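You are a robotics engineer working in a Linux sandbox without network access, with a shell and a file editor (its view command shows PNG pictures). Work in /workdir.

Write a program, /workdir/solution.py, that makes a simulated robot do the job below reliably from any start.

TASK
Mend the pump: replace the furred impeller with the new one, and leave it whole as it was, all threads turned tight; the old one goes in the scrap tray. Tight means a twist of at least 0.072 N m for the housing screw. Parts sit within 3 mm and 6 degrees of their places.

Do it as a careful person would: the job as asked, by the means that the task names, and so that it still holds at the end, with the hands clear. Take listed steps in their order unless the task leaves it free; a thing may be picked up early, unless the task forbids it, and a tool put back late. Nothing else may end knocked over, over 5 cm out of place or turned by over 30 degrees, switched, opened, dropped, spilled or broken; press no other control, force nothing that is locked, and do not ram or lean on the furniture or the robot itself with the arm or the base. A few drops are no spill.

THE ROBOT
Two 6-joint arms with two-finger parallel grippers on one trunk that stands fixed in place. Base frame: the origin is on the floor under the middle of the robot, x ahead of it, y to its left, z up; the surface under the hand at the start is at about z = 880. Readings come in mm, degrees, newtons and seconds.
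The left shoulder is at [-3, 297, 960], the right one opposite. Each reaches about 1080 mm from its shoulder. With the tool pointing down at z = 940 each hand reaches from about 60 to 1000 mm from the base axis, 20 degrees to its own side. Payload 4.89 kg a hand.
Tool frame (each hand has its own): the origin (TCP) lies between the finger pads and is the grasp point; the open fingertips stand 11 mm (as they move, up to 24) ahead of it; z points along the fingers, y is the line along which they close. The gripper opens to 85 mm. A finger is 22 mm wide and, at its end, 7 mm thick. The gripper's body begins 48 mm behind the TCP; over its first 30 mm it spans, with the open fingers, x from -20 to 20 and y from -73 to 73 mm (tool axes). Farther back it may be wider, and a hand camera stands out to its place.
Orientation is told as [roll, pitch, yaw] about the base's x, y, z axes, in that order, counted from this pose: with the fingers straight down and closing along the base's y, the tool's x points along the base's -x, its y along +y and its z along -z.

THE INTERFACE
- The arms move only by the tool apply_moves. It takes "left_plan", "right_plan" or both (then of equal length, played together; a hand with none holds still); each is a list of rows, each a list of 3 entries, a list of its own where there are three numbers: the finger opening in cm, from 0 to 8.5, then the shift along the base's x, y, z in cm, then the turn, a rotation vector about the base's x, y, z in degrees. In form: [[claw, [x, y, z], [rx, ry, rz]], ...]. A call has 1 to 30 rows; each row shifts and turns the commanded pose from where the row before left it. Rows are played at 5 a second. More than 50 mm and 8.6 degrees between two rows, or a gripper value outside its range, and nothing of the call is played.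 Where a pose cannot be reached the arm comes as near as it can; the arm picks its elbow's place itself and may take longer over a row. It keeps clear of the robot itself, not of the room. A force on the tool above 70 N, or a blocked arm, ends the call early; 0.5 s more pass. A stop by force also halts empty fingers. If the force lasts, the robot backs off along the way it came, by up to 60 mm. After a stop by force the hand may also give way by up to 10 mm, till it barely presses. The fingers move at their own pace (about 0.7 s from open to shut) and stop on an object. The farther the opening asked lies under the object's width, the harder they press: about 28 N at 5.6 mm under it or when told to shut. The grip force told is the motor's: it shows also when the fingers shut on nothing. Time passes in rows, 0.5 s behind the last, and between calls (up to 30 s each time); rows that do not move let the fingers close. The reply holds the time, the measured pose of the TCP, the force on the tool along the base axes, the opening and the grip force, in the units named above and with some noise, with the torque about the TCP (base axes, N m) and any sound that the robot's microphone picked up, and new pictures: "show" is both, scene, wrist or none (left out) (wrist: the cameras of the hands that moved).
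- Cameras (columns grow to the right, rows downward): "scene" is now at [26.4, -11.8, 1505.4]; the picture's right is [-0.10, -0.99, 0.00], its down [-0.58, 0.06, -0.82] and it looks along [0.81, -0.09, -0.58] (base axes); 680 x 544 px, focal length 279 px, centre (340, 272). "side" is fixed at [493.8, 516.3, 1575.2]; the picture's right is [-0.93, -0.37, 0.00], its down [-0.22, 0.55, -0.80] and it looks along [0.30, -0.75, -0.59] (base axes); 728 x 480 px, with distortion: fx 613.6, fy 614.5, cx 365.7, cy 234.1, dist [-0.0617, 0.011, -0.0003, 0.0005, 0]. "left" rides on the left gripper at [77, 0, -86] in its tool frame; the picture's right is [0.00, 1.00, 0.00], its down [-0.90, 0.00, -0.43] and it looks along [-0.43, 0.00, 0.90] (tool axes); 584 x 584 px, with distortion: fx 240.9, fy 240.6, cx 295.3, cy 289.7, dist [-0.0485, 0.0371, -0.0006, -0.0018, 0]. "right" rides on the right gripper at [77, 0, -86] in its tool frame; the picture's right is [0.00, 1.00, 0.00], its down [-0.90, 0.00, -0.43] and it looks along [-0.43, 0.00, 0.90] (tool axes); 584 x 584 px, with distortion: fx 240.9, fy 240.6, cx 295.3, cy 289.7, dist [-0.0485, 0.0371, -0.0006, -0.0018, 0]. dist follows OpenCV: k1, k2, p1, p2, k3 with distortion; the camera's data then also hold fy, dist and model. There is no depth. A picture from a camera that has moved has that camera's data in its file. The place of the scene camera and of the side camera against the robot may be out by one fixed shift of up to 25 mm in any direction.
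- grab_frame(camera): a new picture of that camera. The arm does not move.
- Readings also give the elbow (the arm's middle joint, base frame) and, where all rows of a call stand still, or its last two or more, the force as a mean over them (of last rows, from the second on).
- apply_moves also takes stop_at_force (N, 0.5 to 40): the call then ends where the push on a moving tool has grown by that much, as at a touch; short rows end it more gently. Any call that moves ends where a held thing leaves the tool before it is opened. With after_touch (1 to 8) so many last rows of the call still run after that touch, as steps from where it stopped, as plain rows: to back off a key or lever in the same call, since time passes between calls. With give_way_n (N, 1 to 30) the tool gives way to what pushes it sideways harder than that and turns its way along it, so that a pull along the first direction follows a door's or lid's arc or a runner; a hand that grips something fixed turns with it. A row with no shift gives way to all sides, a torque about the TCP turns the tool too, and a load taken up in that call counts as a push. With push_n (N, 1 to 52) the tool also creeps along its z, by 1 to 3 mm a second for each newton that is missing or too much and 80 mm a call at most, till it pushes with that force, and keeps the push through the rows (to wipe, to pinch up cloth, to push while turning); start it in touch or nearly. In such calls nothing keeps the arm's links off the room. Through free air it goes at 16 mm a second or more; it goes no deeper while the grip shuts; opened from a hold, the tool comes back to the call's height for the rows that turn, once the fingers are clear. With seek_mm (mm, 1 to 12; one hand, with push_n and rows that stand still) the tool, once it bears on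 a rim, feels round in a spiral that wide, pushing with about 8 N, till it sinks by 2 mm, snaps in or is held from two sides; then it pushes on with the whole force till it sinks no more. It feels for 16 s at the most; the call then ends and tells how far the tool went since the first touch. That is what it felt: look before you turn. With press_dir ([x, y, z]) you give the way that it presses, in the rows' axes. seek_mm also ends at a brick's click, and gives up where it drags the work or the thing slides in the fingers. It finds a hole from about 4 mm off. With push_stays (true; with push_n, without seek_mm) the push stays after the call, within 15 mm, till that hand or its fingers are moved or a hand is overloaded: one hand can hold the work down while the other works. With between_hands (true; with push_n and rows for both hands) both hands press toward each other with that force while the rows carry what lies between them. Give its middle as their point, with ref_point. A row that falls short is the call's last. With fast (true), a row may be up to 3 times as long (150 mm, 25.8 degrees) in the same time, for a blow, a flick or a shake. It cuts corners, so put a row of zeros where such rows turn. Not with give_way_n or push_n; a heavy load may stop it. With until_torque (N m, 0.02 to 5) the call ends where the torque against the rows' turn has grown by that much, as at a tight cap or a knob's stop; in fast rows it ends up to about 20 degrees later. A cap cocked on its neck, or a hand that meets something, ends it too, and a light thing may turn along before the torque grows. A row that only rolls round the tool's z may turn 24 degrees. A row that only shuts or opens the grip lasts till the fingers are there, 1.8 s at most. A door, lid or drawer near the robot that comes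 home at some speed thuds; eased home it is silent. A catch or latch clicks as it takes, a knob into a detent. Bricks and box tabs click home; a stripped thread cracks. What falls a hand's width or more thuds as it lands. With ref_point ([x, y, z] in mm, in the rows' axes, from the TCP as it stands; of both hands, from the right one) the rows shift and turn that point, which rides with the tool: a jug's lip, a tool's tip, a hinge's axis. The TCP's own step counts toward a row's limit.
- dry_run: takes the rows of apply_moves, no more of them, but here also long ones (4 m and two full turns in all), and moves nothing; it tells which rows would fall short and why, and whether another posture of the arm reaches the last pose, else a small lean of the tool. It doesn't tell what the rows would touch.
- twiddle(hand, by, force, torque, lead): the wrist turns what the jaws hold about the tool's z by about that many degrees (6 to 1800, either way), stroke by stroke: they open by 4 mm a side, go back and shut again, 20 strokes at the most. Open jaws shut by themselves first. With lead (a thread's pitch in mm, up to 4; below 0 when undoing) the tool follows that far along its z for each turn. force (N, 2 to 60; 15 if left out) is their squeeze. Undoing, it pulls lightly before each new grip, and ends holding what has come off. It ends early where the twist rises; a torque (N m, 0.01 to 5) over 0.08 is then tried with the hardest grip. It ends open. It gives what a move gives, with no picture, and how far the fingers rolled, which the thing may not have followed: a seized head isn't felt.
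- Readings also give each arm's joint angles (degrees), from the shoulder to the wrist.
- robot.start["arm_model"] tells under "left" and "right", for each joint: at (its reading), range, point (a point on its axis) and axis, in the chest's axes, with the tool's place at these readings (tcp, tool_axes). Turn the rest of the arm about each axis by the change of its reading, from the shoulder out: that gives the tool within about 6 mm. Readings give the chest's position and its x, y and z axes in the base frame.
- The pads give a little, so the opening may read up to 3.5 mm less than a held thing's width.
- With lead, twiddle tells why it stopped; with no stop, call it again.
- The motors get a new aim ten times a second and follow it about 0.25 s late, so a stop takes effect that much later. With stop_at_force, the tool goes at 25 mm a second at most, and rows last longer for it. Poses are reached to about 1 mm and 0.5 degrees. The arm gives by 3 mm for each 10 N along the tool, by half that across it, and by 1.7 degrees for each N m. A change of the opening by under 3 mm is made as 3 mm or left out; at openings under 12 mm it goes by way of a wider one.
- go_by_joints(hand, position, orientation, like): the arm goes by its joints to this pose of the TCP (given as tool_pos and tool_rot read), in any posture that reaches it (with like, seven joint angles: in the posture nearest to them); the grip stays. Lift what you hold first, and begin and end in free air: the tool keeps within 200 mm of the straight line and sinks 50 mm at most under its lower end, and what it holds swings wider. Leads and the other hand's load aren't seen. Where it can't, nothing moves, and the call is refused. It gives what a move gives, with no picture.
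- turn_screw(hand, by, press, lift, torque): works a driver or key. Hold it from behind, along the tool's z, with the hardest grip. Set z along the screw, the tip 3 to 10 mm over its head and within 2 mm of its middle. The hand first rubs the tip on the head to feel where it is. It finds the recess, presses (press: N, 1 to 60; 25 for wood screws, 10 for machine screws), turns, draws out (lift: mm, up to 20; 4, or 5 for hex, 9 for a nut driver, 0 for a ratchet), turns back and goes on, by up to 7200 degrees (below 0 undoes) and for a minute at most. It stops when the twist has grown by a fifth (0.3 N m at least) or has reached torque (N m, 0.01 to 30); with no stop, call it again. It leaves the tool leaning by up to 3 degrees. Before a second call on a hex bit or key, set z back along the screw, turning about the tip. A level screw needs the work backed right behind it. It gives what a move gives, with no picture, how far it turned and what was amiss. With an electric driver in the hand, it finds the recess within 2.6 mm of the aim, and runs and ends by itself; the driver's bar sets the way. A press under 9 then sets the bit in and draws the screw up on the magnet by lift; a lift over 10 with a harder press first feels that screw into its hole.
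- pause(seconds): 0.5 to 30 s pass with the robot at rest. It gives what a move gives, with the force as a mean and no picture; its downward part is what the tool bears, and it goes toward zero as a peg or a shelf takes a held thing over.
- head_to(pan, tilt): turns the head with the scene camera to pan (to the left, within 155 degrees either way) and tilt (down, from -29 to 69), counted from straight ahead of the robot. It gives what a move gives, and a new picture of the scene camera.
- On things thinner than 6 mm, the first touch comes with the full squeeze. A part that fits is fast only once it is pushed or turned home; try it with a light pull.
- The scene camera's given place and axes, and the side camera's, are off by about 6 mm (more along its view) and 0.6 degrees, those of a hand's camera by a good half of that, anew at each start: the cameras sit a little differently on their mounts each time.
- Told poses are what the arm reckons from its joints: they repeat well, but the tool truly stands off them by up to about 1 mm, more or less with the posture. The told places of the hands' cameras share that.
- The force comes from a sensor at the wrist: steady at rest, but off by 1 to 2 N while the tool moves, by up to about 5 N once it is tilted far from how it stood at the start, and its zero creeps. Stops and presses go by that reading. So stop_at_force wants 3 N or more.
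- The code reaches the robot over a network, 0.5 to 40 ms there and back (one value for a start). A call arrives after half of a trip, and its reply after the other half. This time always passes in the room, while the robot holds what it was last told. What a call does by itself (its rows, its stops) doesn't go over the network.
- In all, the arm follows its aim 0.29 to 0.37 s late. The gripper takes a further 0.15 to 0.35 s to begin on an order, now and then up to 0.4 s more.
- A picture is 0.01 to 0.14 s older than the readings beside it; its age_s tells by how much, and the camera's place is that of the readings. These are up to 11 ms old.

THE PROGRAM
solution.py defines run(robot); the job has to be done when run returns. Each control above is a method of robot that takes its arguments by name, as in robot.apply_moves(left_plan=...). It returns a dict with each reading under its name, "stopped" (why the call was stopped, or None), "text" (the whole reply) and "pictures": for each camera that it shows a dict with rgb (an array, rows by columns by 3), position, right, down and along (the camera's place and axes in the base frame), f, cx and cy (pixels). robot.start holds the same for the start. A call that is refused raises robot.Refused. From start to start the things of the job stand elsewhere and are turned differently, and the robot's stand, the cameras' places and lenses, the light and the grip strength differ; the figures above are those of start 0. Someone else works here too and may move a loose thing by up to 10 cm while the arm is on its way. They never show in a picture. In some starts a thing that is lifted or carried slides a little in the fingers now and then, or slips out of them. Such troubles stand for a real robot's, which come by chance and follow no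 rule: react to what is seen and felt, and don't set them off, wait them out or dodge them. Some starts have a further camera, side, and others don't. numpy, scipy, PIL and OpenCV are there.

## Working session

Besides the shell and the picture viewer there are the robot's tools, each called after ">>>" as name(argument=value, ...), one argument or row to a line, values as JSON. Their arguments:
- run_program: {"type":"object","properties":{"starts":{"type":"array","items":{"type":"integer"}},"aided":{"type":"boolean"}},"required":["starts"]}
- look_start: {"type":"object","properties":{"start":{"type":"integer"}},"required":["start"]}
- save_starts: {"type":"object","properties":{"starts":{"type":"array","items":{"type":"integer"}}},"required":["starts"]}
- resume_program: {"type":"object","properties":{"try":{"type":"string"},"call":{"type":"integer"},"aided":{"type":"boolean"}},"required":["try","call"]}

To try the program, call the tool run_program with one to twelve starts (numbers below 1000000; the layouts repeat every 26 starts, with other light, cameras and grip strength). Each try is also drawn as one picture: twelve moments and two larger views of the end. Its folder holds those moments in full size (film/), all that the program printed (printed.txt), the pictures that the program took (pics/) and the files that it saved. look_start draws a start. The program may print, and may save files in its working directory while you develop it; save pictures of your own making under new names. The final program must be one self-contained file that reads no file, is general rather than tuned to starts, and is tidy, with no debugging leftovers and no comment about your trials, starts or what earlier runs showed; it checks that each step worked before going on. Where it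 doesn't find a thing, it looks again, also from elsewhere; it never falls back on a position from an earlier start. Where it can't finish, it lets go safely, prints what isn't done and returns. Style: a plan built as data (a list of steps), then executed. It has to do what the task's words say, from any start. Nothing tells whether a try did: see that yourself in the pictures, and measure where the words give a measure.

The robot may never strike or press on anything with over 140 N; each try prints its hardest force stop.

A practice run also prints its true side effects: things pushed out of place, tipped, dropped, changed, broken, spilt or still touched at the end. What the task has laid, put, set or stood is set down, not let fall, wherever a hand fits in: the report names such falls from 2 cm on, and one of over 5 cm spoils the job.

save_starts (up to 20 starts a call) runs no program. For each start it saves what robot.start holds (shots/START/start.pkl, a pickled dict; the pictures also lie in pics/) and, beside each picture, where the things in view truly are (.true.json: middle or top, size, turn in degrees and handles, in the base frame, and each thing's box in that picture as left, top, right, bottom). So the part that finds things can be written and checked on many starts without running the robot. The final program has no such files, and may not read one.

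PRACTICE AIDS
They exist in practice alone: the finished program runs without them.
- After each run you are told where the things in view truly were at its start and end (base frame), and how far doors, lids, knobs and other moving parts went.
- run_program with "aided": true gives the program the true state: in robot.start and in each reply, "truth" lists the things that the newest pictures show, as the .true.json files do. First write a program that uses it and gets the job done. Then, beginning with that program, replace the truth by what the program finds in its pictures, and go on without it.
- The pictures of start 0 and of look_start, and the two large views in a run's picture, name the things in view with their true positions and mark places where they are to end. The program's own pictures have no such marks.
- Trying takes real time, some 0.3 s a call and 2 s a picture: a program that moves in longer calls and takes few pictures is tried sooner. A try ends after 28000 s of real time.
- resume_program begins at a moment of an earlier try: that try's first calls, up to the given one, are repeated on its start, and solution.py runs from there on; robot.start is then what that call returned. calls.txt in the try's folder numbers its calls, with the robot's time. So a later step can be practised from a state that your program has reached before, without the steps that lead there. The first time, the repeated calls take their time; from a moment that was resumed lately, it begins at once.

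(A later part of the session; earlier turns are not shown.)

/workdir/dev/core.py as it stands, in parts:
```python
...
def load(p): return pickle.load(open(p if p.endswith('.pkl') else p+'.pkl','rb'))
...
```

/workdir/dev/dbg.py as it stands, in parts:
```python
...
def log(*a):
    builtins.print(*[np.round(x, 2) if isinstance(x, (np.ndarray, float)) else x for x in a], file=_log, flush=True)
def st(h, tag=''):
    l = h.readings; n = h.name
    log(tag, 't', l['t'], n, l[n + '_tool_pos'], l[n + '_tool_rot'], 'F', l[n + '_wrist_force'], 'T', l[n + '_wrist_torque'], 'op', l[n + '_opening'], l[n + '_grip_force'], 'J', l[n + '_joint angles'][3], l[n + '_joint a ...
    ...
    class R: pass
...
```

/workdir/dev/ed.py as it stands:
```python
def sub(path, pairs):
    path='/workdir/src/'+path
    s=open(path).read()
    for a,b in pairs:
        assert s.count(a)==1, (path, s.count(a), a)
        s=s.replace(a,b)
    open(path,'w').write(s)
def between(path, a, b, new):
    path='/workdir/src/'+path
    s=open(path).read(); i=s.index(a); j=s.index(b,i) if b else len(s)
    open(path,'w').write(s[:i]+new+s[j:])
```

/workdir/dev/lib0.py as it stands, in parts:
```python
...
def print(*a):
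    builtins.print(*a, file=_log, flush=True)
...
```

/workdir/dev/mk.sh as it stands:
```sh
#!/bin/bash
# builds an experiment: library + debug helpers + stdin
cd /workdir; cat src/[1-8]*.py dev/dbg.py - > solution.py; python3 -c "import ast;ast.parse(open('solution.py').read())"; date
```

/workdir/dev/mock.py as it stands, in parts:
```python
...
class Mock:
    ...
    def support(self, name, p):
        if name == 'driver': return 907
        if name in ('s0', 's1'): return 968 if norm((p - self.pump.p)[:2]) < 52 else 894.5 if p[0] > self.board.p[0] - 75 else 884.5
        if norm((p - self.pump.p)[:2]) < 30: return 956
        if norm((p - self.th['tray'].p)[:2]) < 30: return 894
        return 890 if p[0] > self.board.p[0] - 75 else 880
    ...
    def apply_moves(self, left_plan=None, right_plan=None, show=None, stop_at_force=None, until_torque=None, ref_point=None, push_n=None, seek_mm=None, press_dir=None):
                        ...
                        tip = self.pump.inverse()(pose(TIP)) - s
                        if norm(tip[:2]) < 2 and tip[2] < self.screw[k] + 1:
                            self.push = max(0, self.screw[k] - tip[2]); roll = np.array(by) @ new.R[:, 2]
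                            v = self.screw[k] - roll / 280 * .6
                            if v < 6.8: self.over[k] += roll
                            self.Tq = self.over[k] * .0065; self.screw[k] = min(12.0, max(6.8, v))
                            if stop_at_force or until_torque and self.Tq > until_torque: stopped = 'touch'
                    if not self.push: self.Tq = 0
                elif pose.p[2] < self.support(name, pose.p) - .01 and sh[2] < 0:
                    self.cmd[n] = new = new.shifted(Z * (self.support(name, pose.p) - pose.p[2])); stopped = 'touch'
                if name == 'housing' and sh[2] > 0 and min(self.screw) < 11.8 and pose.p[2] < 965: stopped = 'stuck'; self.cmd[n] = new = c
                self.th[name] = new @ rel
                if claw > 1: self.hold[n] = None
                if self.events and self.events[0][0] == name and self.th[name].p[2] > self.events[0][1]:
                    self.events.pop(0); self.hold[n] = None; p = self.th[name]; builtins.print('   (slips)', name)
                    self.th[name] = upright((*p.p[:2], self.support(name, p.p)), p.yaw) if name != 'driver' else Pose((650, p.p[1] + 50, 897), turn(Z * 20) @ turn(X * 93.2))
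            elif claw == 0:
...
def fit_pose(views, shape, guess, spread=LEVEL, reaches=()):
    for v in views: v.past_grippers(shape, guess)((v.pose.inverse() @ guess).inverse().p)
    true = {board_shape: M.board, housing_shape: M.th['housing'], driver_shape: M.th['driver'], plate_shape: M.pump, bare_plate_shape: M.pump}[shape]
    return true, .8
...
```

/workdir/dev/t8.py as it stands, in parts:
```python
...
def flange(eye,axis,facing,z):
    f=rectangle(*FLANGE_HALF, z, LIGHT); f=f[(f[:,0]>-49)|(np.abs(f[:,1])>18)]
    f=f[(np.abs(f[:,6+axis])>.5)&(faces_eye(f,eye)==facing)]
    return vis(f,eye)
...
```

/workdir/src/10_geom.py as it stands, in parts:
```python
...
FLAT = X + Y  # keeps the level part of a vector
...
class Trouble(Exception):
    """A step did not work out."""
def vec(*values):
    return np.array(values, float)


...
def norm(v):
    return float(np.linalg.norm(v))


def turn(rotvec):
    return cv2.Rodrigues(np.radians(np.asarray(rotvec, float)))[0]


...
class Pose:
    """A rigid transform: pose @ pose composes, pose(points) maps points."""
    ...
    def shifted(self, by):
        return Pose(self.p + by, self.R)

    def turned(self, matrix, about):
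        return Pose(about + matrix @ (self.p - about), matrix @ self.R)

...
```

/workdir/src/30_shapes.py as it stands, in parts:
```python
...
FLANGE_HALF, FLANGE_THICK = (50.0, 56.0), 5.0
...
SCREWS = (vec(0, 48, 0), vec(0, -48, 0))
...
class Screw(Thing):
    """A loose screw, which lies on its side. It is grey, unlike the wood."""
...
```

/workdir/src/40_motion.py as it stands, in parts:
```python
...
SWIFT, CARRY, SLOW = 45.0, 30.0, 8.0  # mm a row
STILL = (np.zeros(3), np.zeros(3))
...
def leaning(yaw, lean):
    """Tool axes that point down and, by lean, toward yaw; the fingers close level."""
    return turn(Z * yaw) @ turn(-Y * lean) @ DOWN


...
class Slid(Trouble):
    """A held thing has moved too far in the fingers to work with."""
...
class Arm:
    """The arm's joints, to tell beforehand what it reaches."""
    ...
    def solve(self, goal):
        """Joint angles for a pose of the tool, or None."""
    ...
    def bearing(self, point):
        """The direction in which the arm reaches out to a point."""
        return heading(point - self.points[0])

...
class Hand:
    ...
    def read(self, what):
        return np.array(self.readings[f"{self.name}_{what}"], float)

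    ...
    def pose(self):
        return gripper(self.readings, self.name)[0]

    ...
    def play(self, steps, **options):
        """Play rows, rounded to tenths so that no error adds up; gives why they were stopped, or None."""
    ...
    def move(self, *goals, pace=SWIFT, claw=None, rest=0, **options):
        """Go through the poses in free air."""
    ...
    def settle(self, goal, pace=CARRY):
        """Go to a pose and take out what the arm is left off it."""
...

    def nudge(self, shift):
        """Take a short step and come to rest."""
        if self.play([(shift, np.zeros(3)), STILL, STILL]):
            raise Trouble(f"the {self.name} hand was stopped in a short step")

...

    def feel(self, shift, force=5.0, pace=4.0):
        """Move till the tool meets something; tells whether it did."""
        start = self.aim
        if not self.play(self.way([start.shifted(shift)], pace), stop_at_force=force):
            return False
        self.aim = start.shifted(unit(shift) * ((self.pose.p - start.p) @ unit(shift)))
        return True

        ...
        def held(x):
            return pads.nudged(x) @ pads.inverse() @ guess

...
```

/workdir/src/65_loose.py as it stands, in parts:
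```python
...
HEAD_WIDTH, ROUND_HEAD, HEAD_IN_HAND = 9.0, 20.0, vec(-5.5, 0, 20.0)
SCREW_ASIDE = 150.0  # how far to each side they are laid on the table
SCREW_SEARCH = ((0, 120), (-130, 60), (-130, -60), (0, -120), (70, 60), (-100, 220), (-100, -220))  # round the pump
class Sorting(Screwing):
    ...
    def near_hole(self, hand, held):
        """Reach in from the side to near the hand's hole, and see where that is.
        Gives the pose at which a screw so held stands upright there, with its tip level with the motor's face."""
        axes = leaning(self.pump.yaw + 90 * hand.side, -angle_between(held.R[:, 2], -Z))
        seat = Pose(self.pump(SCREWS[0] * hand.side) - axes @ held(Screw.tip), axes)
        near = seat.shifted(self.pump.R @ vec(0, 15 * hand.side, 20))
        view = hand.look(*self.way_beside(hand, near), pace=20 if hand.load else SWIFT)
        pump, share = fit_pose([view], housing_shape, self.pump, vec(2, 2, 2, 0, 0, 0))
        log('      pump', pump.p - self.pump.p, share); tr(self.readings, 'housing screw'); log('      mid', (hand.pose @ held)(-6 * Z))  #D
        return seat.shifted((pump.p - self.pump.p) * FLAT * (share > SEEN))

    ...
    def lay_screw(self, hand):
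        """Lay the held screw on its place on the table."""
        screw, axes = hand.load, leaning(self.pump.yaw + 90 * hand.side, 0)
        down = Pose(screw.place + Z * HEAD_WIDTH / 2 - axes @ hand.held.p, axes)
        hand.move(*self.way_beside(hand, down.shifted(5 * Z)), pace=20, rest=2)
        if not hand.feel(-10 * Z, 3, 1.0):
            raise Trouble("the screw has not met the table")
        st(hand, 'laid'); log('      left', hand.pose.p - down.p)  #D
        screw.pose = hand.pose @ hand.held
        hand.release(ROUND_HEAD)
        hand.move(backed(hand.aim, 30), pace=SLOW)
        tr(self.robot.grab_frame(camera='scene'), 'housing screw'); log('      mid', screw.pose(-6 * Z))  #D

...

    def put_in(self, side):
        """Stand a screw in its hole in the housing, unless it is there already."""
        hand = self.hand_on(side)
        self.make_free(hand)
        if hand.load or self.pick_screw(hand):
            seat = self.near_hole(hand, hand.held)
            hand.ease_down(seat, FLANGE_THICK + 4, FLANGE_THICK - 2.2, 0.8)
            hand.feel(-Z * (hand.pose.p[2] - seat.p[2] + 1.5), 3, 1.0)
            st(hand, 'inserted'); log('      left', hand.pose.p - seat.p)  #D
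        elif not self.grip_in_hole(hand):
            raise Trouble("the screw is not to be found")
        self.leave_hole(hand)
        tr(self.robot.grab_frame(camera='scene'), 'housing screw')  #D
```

```bash
cd /workdir && grep -v "  pic " runs/051_start200/log.txt | cut -c1-260 | tail -n +12
```

```text
True
p0 t 350.4 right [795.2, -36.3, 978.3] [-1.8, 78.0, -92.6] F [1.5, -4.4, -4.6] T [0.87, 0.17, 0.21] op 8.8 21.9 J 77.4 98.8 
     screw [795.0, -18.0, 962.0] 0 127.0
     screw [795.0, -18.0, 974.0] 0 127.0
OFF (0, 0) [ 0.  -1.2  2.4] [-0.3 -0.2  2.6] 8.8:0.0,-0.1 8.0:-0.1,-0.2 7.0:-0.2,-0.5 7.0:0.1,-0.6 5.9:-0.1,-0.5 5.0:-0.3,0.1 3.9:-0.2,0.0 4.0:-0.2,-0.1 2.9:0.1,0.0 2.4:-0.1,0.9 2.4:0.0,0.9 2.4:-0.2,2.6
     screw [795.0, -20.0, 964.0] 0 127.0
   spun [ 0.4 -0.2 -0.3] [-5.4 -0.9  6.2]
     screw [796.0, -20.0, 968.0] 2 109.0
   pull (np.False_, '6.2:-0.2 6.0:-0.5 5.9:-0.7 5.9:-0.4')
   back [-0.4 -0.1 -0.4] [ 3.8 -0.8  3.8]
     screw [795.0, -19.0, 965.0] 2 138.0
   pull (np.False_, '3.8:-0.3 4.8:-0.1 5.9:0.0')
OFF (0, 0.7) [-0.2  1.1  7.3] [-0.1  0.4  2.9] 8.1:0.4,0.1 8.1:0.2,0.0 7.4:0.2,0.8 7.3:0.4,2.9
     screw [795.0, -17.0, 969.0] 2 126.0
OFF (0, -0.7) [ 0.  -0.2  0.5] [-0.5 -0.2  2.7] 8.6:-0.2,-0.3 8.6:-0.3,-0.2 7.5:0.3,-0.2 6.4:0.1,0.1 5.4:0.4,-0.1 5.4:0.3,-0.1 4.4:0.5,-0.2 3.5:0.5,-0.3 3.6:0.5,0.0 2.4:0.2,-0.1 1.6:0.2,0.1 0.5:0.1,-0.7 0.5:0.1,-1.0 0.5:-0.2,2.7
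     screw [795.0, -19.0, 962.0] 0 127.0
   STOP right 416.1 stopped in row 5 (right hand): the arm was blocked (forearm on something outside); the commanded pose is now the measured one
   spun [ -2.2   1.5 -10. ] [-3.4 -0.2  1.3]
     screw [797.0, -19.0, 963.0] 1 112.0
   pull (np.True_, '0.5:-1.9 0.5:-4.7')
   back [-4.4  1.4 -1.2] [5.3 0.1 1.9]
     screw [796.0, -20.0, 963.0] 0 137.0
   pull (np.False_, '2.4:-1.2 3.3:-0.5 4.2:-0.3')
OFF (0, 1.3) [0.8 1.5 2.7] [0.4 1.6 2.8] 9.3:1.2,-0.4 8.5:1.5,-0.3 8.5:1.4,-0.5 7.6:1.5,-0.4 6.6:1.2,-0.5 5.6:1.4,-0.7 5.7:1.3,-0.8 4.5:1.5,-0.9 3.4:1.5,-0.4 3.5:1.8,-0.5 2.8:1.5,1.1 2.7:1.6,2.8
     screw [796.0, -18.0, 964.0] 1 122.0
   spun [ 0.4 -0.4 -6.2] [-4.9  1.7  3. ]
     screw [796.0, -19.0, 964.0] 1 104.0
   pull (np.True_, '2.7:-3.8')
   back [-3.3  0.9 -3.5] [4.1 1.9 1.3]
     screw [796.0, -19.0, 962.0] 0 113.0
   pull (np.True_, '1.4:-3.6')
   pull again (np.False_, '3.5:-1.6 4.5:-1.2 5.7:-0.7')
OFF (0, -1.3) [ 0.5 -1.9  8.9] [0.  0.  2.5] 9.1:-0.1,-0.2 8.9:0.0,2.5
     screw [796.0, -21.0, 969.0] 0 89.0
OFF (1.3, 0) [0.8 0.2 1.8] [0.6 0.1 2.8] 9.3:-0.1,0.2 8.7:0.6,0.0 7.5:0.3,0.0 7.6:0.3,0.0 6.6:0.0,-0.2 5.6:-0.2,0.4 4.1:0.1,0.0 4.1:0.0,0.2 3.4:-0.2,0.0 1.8:-0.3,-2.1 3.2:-0.8,0.3 1.7:-0.5,0.9 1.8:0.1,2.8
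     screw [796.0, -19.0, 962.0] 0 89.0
   spun [ 2.1  1.7 -2.3] [-4.4  0.6  2. ]
     screw [796.0, -19.0, 962.0] 0 72.0
   pull (np.False_, '2.0:1.3 2.0:0.9 3.4:0.3 3.1:0.3')
   back [-1.4 -0.9  0.1] [4.9 0.  3.5]
     screw [797.0, -19.0, 964.0] 1 104.0
   pull (np.False_, '4.5:-0.3 4.5:-0.3 5.6:0.2')
OFF (0, 1.9) [0.2 1.6 3.9] [-1.1  0.6  2.7] 9.1:-0.1,0.1 8.4:0.0,0.9 7.4:-2.4,1.3 7.3:-2.7,1.2 6.3:0.0,0.2 5.1:0.2,0.2 5.2:0.4,0.0 4.4:-2.2,0.9 3.9:0.6,2.7
     screw [796.0, -17.0, 964.0] 2 92.0
   spun [-0.6 -5.8 -0.8] [-5.4  1.7  3.6]
     screw [795.0, -19.0, 963.0] 1 83.0
   pull (np.True_, '3.4:-3.2')
   back [-0.7 -2.5 -0.6] [3.9 1.3 4.4]
     screw [796.0, -18.0, 964.0] 1 111.0
   pull (np.False_, '4.7:-0.4 4.9:-0.7 6.4:-0.9')
OFF (0, -1.9) [-0.1 -2.3  9.5] [-0.1 -0.2  2.6] 9.5:-0.2,2.6
     screw [795.0, -22.0, 969.0] 0 99.0
OFF (0, 0) [ 1.  -0.3  9.4] [0.  0.  2.5] 9.4:0.0,2.5
     screw [796.0, -20.0, 969.0] 0 100.0
OFF (0, 2.6) [-0.5  2.2  4.4] [-0.3  0.5  3.3] 8.3:0.2,0.3 8.4:0.3,0.2 7.5:0.7,0.0 6.2:0.4,0.6 5.5:0.3,0.1 5.6:0.5,0.3 4.5:0.7,0.8 4.4:0.5,3.3
     screw [795.0, -17.0, 964.0] 1 100.0
OFF (0, -2.6) [-0.4 -2.7  9.4] [0.1 0.1 2.9] 9.5:0.0,0.2 9.4:0.1,2.9
     screw [795.0, -22.0, 969.0] 1 99.0
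OFF (0, 0) [-0.2 -0.8  4.4] [0.6 0.1 3. ] 9.9:0.2,0.2 8.7:0.3,0.1 7.8:0.2,0.4 7.8:0.4,0.3 6.8:-0.3,-0.1 5.6:0.1,0.0 4.7:0.2,0.6 4.8:0.2,0.5 4.4:0.1,3.0
     screw [796.0, -20.0, 964.0] 1 100.0
```

```bash
cd /workdir && cat > /tmp/t.py <<'EOF'
import sys; sys.path.insert(0,'/workdir/dev')
from core import *
d=load('/workdir/shots/18/start')
chest = Pose(d['chest position'], np.array(d['chest axes'], float).T)
for name,side in (('right',-1),('left',1)):
    arm=Arm(d['arm_model'][name],chest)
    for P in ((795,30),(845,-120),(745,80)):
      for dy in (0,-18):
        axes=leaning(90*side+dy,-78); held=Pose(HEAD_IN_HAND, leaning(0,-78).T)
        seat=Pose(vec(P[0],P[1]+48*side,954)-axes@held(Screw.tip),axes)
        a=arm.solve(seat)
        link,pts,axs=Pose(),[],[]
        for point,axis,change in zip(arm.points,arm.axes,a-arm.at):
            pts.append(link(point)); axs.append(link.R@axis); link=link@Pose().turned(turn(axis*change),point)
        print(name,P,dy,np.round(a), [np.round(p).astype(int).tolist() for p in pts[3:]], np.round(axs[4],2),np.round(axs[5],2))
EOF
python3 /tmp/t.py
```

```text
right (795, 30) 0 [  1.  48.   0.  77. 130.  12.  95.] [[376, -407, 1244], [698, -402, 1020], [695, -275, 1020], [795, -175, 1007]] [ 0.02 -1.    0.  ] [-1.   -0.02 -0.08]
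right (795, 30) -18 [  2.  52.   0.  84. 194.  23. 151.] [[394, -400, 1222], [669, -390, 943], [664, -263, 943], [746, -168, 1007]] [ 0.04 -1.   -0.  ] [-0.52 -0.02 -0.85]
right (845, -120) 0 [-10.  51.   0.  60.  71.  16.  50.] [[385, -471, 1229], [747, -535, 1091], [769, -410, 1091], [845, -325, 1007]] [-0.17 -0.98 -0.  ] [-0.76  0.13  0.63]
right (845, -120) -18 [-10.  49.   0.  84. 165.  14. 123.] [[377, -470, 1239], [661, -521, 974], [683, -396, 974], [796, -318, 1007]] [-0.18 -0.98  0.  ] [-0.83  0.15 -0.54]
right (745, 80) 0 [  5.  48.   0.  84. 154.  13. 114.] [[371, -385, 1247], [665, -358, 989], [653, -231, 989], [745, -125, 1007]] [ 0.09 -1.    0.  ] [-0.92 -0.08 -0.39]
right (745, 80) -18 [  7.  50.   0.  89. 202.  28. 156.] [[381, -373, 1234], [637, -342, 939], [622, -216, 939], [696, -118, 1007]] [ 0.12 -0.99 -0.  ] [-0.45 -0.05 -0.89]
left (795, 30) 0 [ -4.  45.   0.  77. 105.  13.  73.] [[358, 432, 1262], [691, 454, 1057], [700, 327, 1057], [795, 235, 1007]] [ 0.06 -1.   -0.  ] [ 0.95  0.06 -0.29]
left (795, 30) -18 [-2. 60.  0. 38. 40. 24. 29.] [[429, 429, 1171], [816, 445, 1113], [822, 318, 1113], [843, 228, 1007]] [ 0.04 -1.    0.  ] [ 0.52  0.02 -0.85]
left (845, -120) 0 [  7.  62.   0.  55. 149.  14. 122.] [[432, 365, 1158], [777, 320, 976], [760, 194, 976], [845, 85, 1007]] [-0.13 -0.99 -0.  ] [ 0.85 -0.11  0.52]Traceback (most recent call last):
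  File "/tmp/t.py", line 13, in <module>
    for point,axis,change in zip(arm.points,arm.axes,a-arm.at):
                                                     ~^~~~~~~
TypeError: unsupported operand type(s) for -: 'NoneType' and 'float'
```

View /workdir/runs/051_start200/film/11_574s.png

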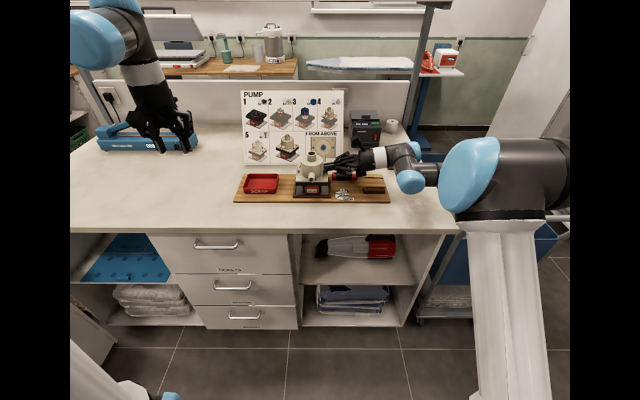

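```bash
cd /workdir && cat > /tmp/t.py <<'EOF'
import sys; sys.path.insert(0,'/workdir/dev')
from core import *
d=load('/workdir/shots/18/start')
chest = Pose(d['chest position'], np.array(d['chest axes'], float).T)
for name,side in (('right',-1),('left',1)):
    arm=Arm(d['arm_model'][name],chest)
    for P in ((795,-120),(795,30),(795,-70),(745,80),(845,-120),(795,-20)):
      row=[]
      for dy in (-6,0,5,10,15,20,25):
        axes=leaning(90*side-dy*side,-78); held=Pose(HEAD_IN_HAND, leaning(0,-78).T)
        seat=Pose(vec(P[0],P[1]+48*side,954)-axes@held(Screw.tip),axes)
        a=arm.solve(seat)
        if a is None: row.append('      none      '); continue
        link,pts,axs=Pose(),[],[]
        for point,axis,change in zip(arm.points,arm.axes,a-arm.at):
            pts.append(link(point)); axs.append(link.R@axis); link=link@Pose().turned(turn(axis*change),point)
        row.append(f'{dy:3d}: z{pts[4][2]:4.0f} e{a[3]:2.0f} w{a[5]:2.0f}')
      print(name,P,'bear %.0f'%arm.bearing(seat.p),' | '.join(row))
EOF
python3 /tmp/t.py
```

```text
right (795, -120) bear 18  -6: z1066 e83 w13 |   0: z1094 e72 w16 |   5: z1106 e63 w19 |  10: z1113 e53 w23 |  15: z1117 e43 w27 |  20: z1119 e31 w31 |  25: z1121 e13 w35
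right (795, 30) bear 27  -6: z 977 e80 w14 |   0: z1020 e77 w12 |   5: z1059 e69 w13 |  10: z1086 e59 w15 |  15: z1102 e46 w18 |  20: z1110 e32 w22 |  25: z1115 e 6 w25
right (795, -70) bear 21  -6: z1036 e85 w12 |   0: z1077 e75 w14 |   5: z1097 e65 w17 |  10: z1107 e55 w20 |  15: z1114 e45 w24 |  20: z1117 e32 w28 |  25: z1120 e14 w31
right (745, 80) bear 32  -6: z 959 e85 w17 |   0: z 989 e84 w13 |   5: z1027 e80 w12 |  10: z1065 e72 w13 |  15: z1090 e62 w15 |  20: z1104 e51 w19 |  25: z1111 e38 w22
right (845, -120) bear 17  -6: z1061 e72 w13 |   0: z1091 e60 w16 |   5: z1105 e48 w19 |  10: z1112 e35 w23 |  15: z1116 e16 w26 |       none       |       none      
right (795, -20) bear 24  -6: z1003 e84 w12 |   0: z1051 e77 w12 |   5: z1081 e68 w14 |  10: z1099 e57 w17 |  15: z1109 e46 w21 |  20: z1114 e33 w24 |  25: z1118 e12 w28
left (795, -120) bear -33  -6: z 952 e70 w19 |   0: z 974 e68 w14 |   5: z1006 e66 w12 |  10: z1046 e59 w12 |  15: z1078 e47 w14 |  20: z1097 e30 w17 |       none      
left (795, 30) bear -24  -6: z1009 e85 w12 |   0: z1057 e77 w13 |   5: z1085 e67 w15 |  10: z1101 e57 w18 |  15: z1110 e46 w21 |  20: z1115 e33 w25 |  25: z1118 e13 w29
left (795, -70) bear -30  -6: z 963 e76 w16 |   0: z 996 e74 w13 |   5: z1036 e69 w12 |  10: z1071 e59 w13 |  15: z1093 e47 w16 |  20: z1106 e31 w19 |       none      
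left (745, 80) bear -22  -6: z1047 e95 w12 |   0: z1083 e85 w14 |   5: z1100 e77 w18 |  10: z1109 e68 w21 |  15: z1115 e60 w25 |  20: z1118 e52 w29 |  25: z1120 e42 w32
left (845, -120) bear -31  -6: z 953 e57 w18 |   0: z 976 e55 w14 |   5: z1010 e52 w12 |  10: z1050 e43 w12 |  15: z1081 e23 w14 |       none       |       none      
left (795, -20) bear -27  -6: z 982 e81 w14 |   0: z1026 e77 w12 |   5: z1064 e69 w13 |  10: z1089 e58 w15 |  15: z1103 e46 w18 |  20: z1111 e32 w22 |  25: z1116 e 9 w26
```

```bash
cd /workdir && python3 - <<'EOF'
import sys; sys.path.insert(0,'/workdir/dev')
from ed import *
between('40_motion.py','    def nudge(self, shift):','    def feel(self','''    def sink_to(self, level):
        """Go down in short steps; tells whether the tool has got to that level without catching on anything."""
        force = self.force
        for _ in range(30):
            if self.play([(-0.7 * Z, np.zeros(3)), STILL, STILL]):
                raise Trouble(f"the {self.name} hand was stopped in a short step")
            log('      sink', self.pose.p - level * Z, self.force - force)  #D
            if self.pose.p[2] < level or self.force[2] - force[2] > 1.6:
                break
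        return self.pose.p[2] < level

    def ease_down(self, seat, top, bottom, gap):
        """Lower the load gently, between two heights over its seat.
        Where it catches, try again a little aside, yielding to the push and the twist that were felt."""
        for k in range(16):
            rise = seat.p[2] + top - self.aim.p[2]
            if rise > 0.5:
                self.move(self.aim.shifted(Z * rise), pace=3.0)
            self.settle(seat.shifted(Z * top + turn(Z * 137.5 * k) @ X * gap * math.sqrt(k)), pace=SLOW)
            force, torque = self.force, self.read("wrist_torque")
            through = self.sink_to(seat.p[2] + bottom)
            push, twist = self.force - force, self.read("wrist_torque") - torque
            log('      ease', k, through, self.pose.p - seat.p, push, twist)  #D
            if through:
                return
            if self.pose.p[2] - seat.p[2] > (top + bottom) / 2:
                seat = Pose(seat.p + 0.15 * push * FLAT, turn(Z * np.clip(5 * twist[2], -0.6, 0.6)) @ seat.R)
        raise Trouble(f"the {self.load.name} does not go down on its seat")

''')
sub('65_loose.py',[
('''SCREW_ASIDE = 150.0''','''SIDE_YAW = 80.0  # of a hand that reaches in from the side: at a right angle, its wrist would hang low
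SCREW_ASIDE = 150.0'''),
('leaning(self.pump.yaw + 90 * hand.side, -angle_between','leaning(SIDE_YAW * hand.side, -angle_between'),
('leaning(self.pump.yaw + 90 * hand.side, 0)','leaning(SIDE_YAW * hand.side, 0)'),
('''        log('      pump', pump.p - self.pump.p, share);''','''        log('      hole', self.pump(SCREWS[0] * hand.side), 'level fit', fit_pose([view], housing_shape, self.pump, vec(2, 2, 0, 0, 0, 0))[0].p - self.pump.p)  #D
        log('      pump', pump.p - self.pump.p, share);'''),
('''    def put_in(self, side):''','''    def insert(self, hand):
        """Stand the held screw in its hole. The flange's top is felt first, so that the depth tells
        whether the tip has found the thread, whose mouth is narrower than the hole in the flange."""
        seat = self.near_hole(hand, hand.held)
        hand.move(seat.shifted(vec(7, 0, FLANGE_THICK + 3)), pace=SLOW, rest=2)
        if hand.sink_to(seat.p[2] + FLANGE_THICK - 3):
            raise Slid("the screw's tip has not met the flange")
        log('      flange', hand.pose.p[2] - FLANGE_THICK - seat.p[2])  #D
        seat.p[2] = hand.pose.p[2] - FLANGE_THICK
        hand.ease_down(seat, FLANGE_THICK + 1.8, FLANGE_THICK - 2.2, 0.8)
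        seat.p[:2] = hand.pose.p[:2]
        hand.ease_down(seat, 1.8, -0.9, 0.6)
        hand.sink_to(seat.p[2] - 1.6)
        st(hand, 'inserted'); log('      tip', hand.pose(hand.held(Screw.tip)), hand.pose.p[2] - seat.p[2])  #D

    def put_in(self, side):'''),
('''            seat = self.near_hole(hand, hand.held)
            hand.ease_down(seat, FLANGE_THICK + 4, FLANGE_THICK - 2.2, 0.8)
            hand.feel(-Z * (hand.pose.p[2] - seat.p[2] + 1.5), 3, 1.0)
            st(hand, 'inserted'); log('      left', hand.pose.p - seat.p)  #D
''','''            self.insert(hand)
'''),
])
EOF
grep -n "nudge(" src/*.py; python3 dev/mock.py "[4]" "[]" 2>&1 | cut -c1-200 | tail
```

```text
start 4
Trying to put in the left screw: the screw's tip has not met the flange.
Trying to put in the left screw: the screw's tip has not met the flange.
Trying to put in the left screw: the screw's tip has not met the flange.
Trying to put in the left screw: the screw's tip has not met the flange.
Trying to put in the left screw: the screw's tip has not met the flange.
Not done: put in the left screw; put in the right screw; tighten the left screw; tighten the right screw; put the screwdriver back; clear the hands.
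   t 737 calls 404 pics 82 [12.0, 12.0] {'housing': [845.0, -120.0, 956.0], 'strainer': [845.0, -120.0, 956.0], 'old': [855.0, 70.0, 894.0], 'new': [845.0, -120.0, 956.0], 'tray': [855.0, 70.0, 890.0]
```

```bash
cd /workdir && python3 - <<'EOF'
s=open('dev/mock.py').read()
s=s.replace("return 968 if norm((p - self.pump.p)[:2]) < 52 else","return 968 if min(norm((p - self.pump(q))[:2]) for q in SCREWS) < 1.5 else 975 if norm((p - self.pump.p)[:2]) < 56 else")
s=s.replace("                elif pose.p[2] < self.support(name, pose.p) - .01 and sh[2] < 0:","                elif name in ('s0', 's1') and not stop_at_force: self.push = max(0, self.support(name, pose.p) - pose.p[2])\n                elif pose.p[2] < self.support(name, pose.p) - .01 and sh[2] < 0:")
open('dev/mock.py','w').write(s)
EOF
python3 dev/mock.py "[4]" "[]" 2>&1 | cut -c1-200 | tail; dev/mk.sh < /dev/null; cp -r src src_bak052
```

```text
start 4
   ELBOW right 8.55704997597874 895
   ELBOW right 8.55704997597874 895
Done: the pump has its new impeller and both screws are tight.
   t 952 calls 498 pics 106 [np.float64(6.877566952816138), np.float64(6.877177216083118)] {'housing': [845.0, -120.0, 956.0], 'strainer': [845.0, -120.0, 956.0], 'old': [855.0, 70.0, 894.0], 'new': [
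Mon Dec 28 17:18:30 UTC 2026
```

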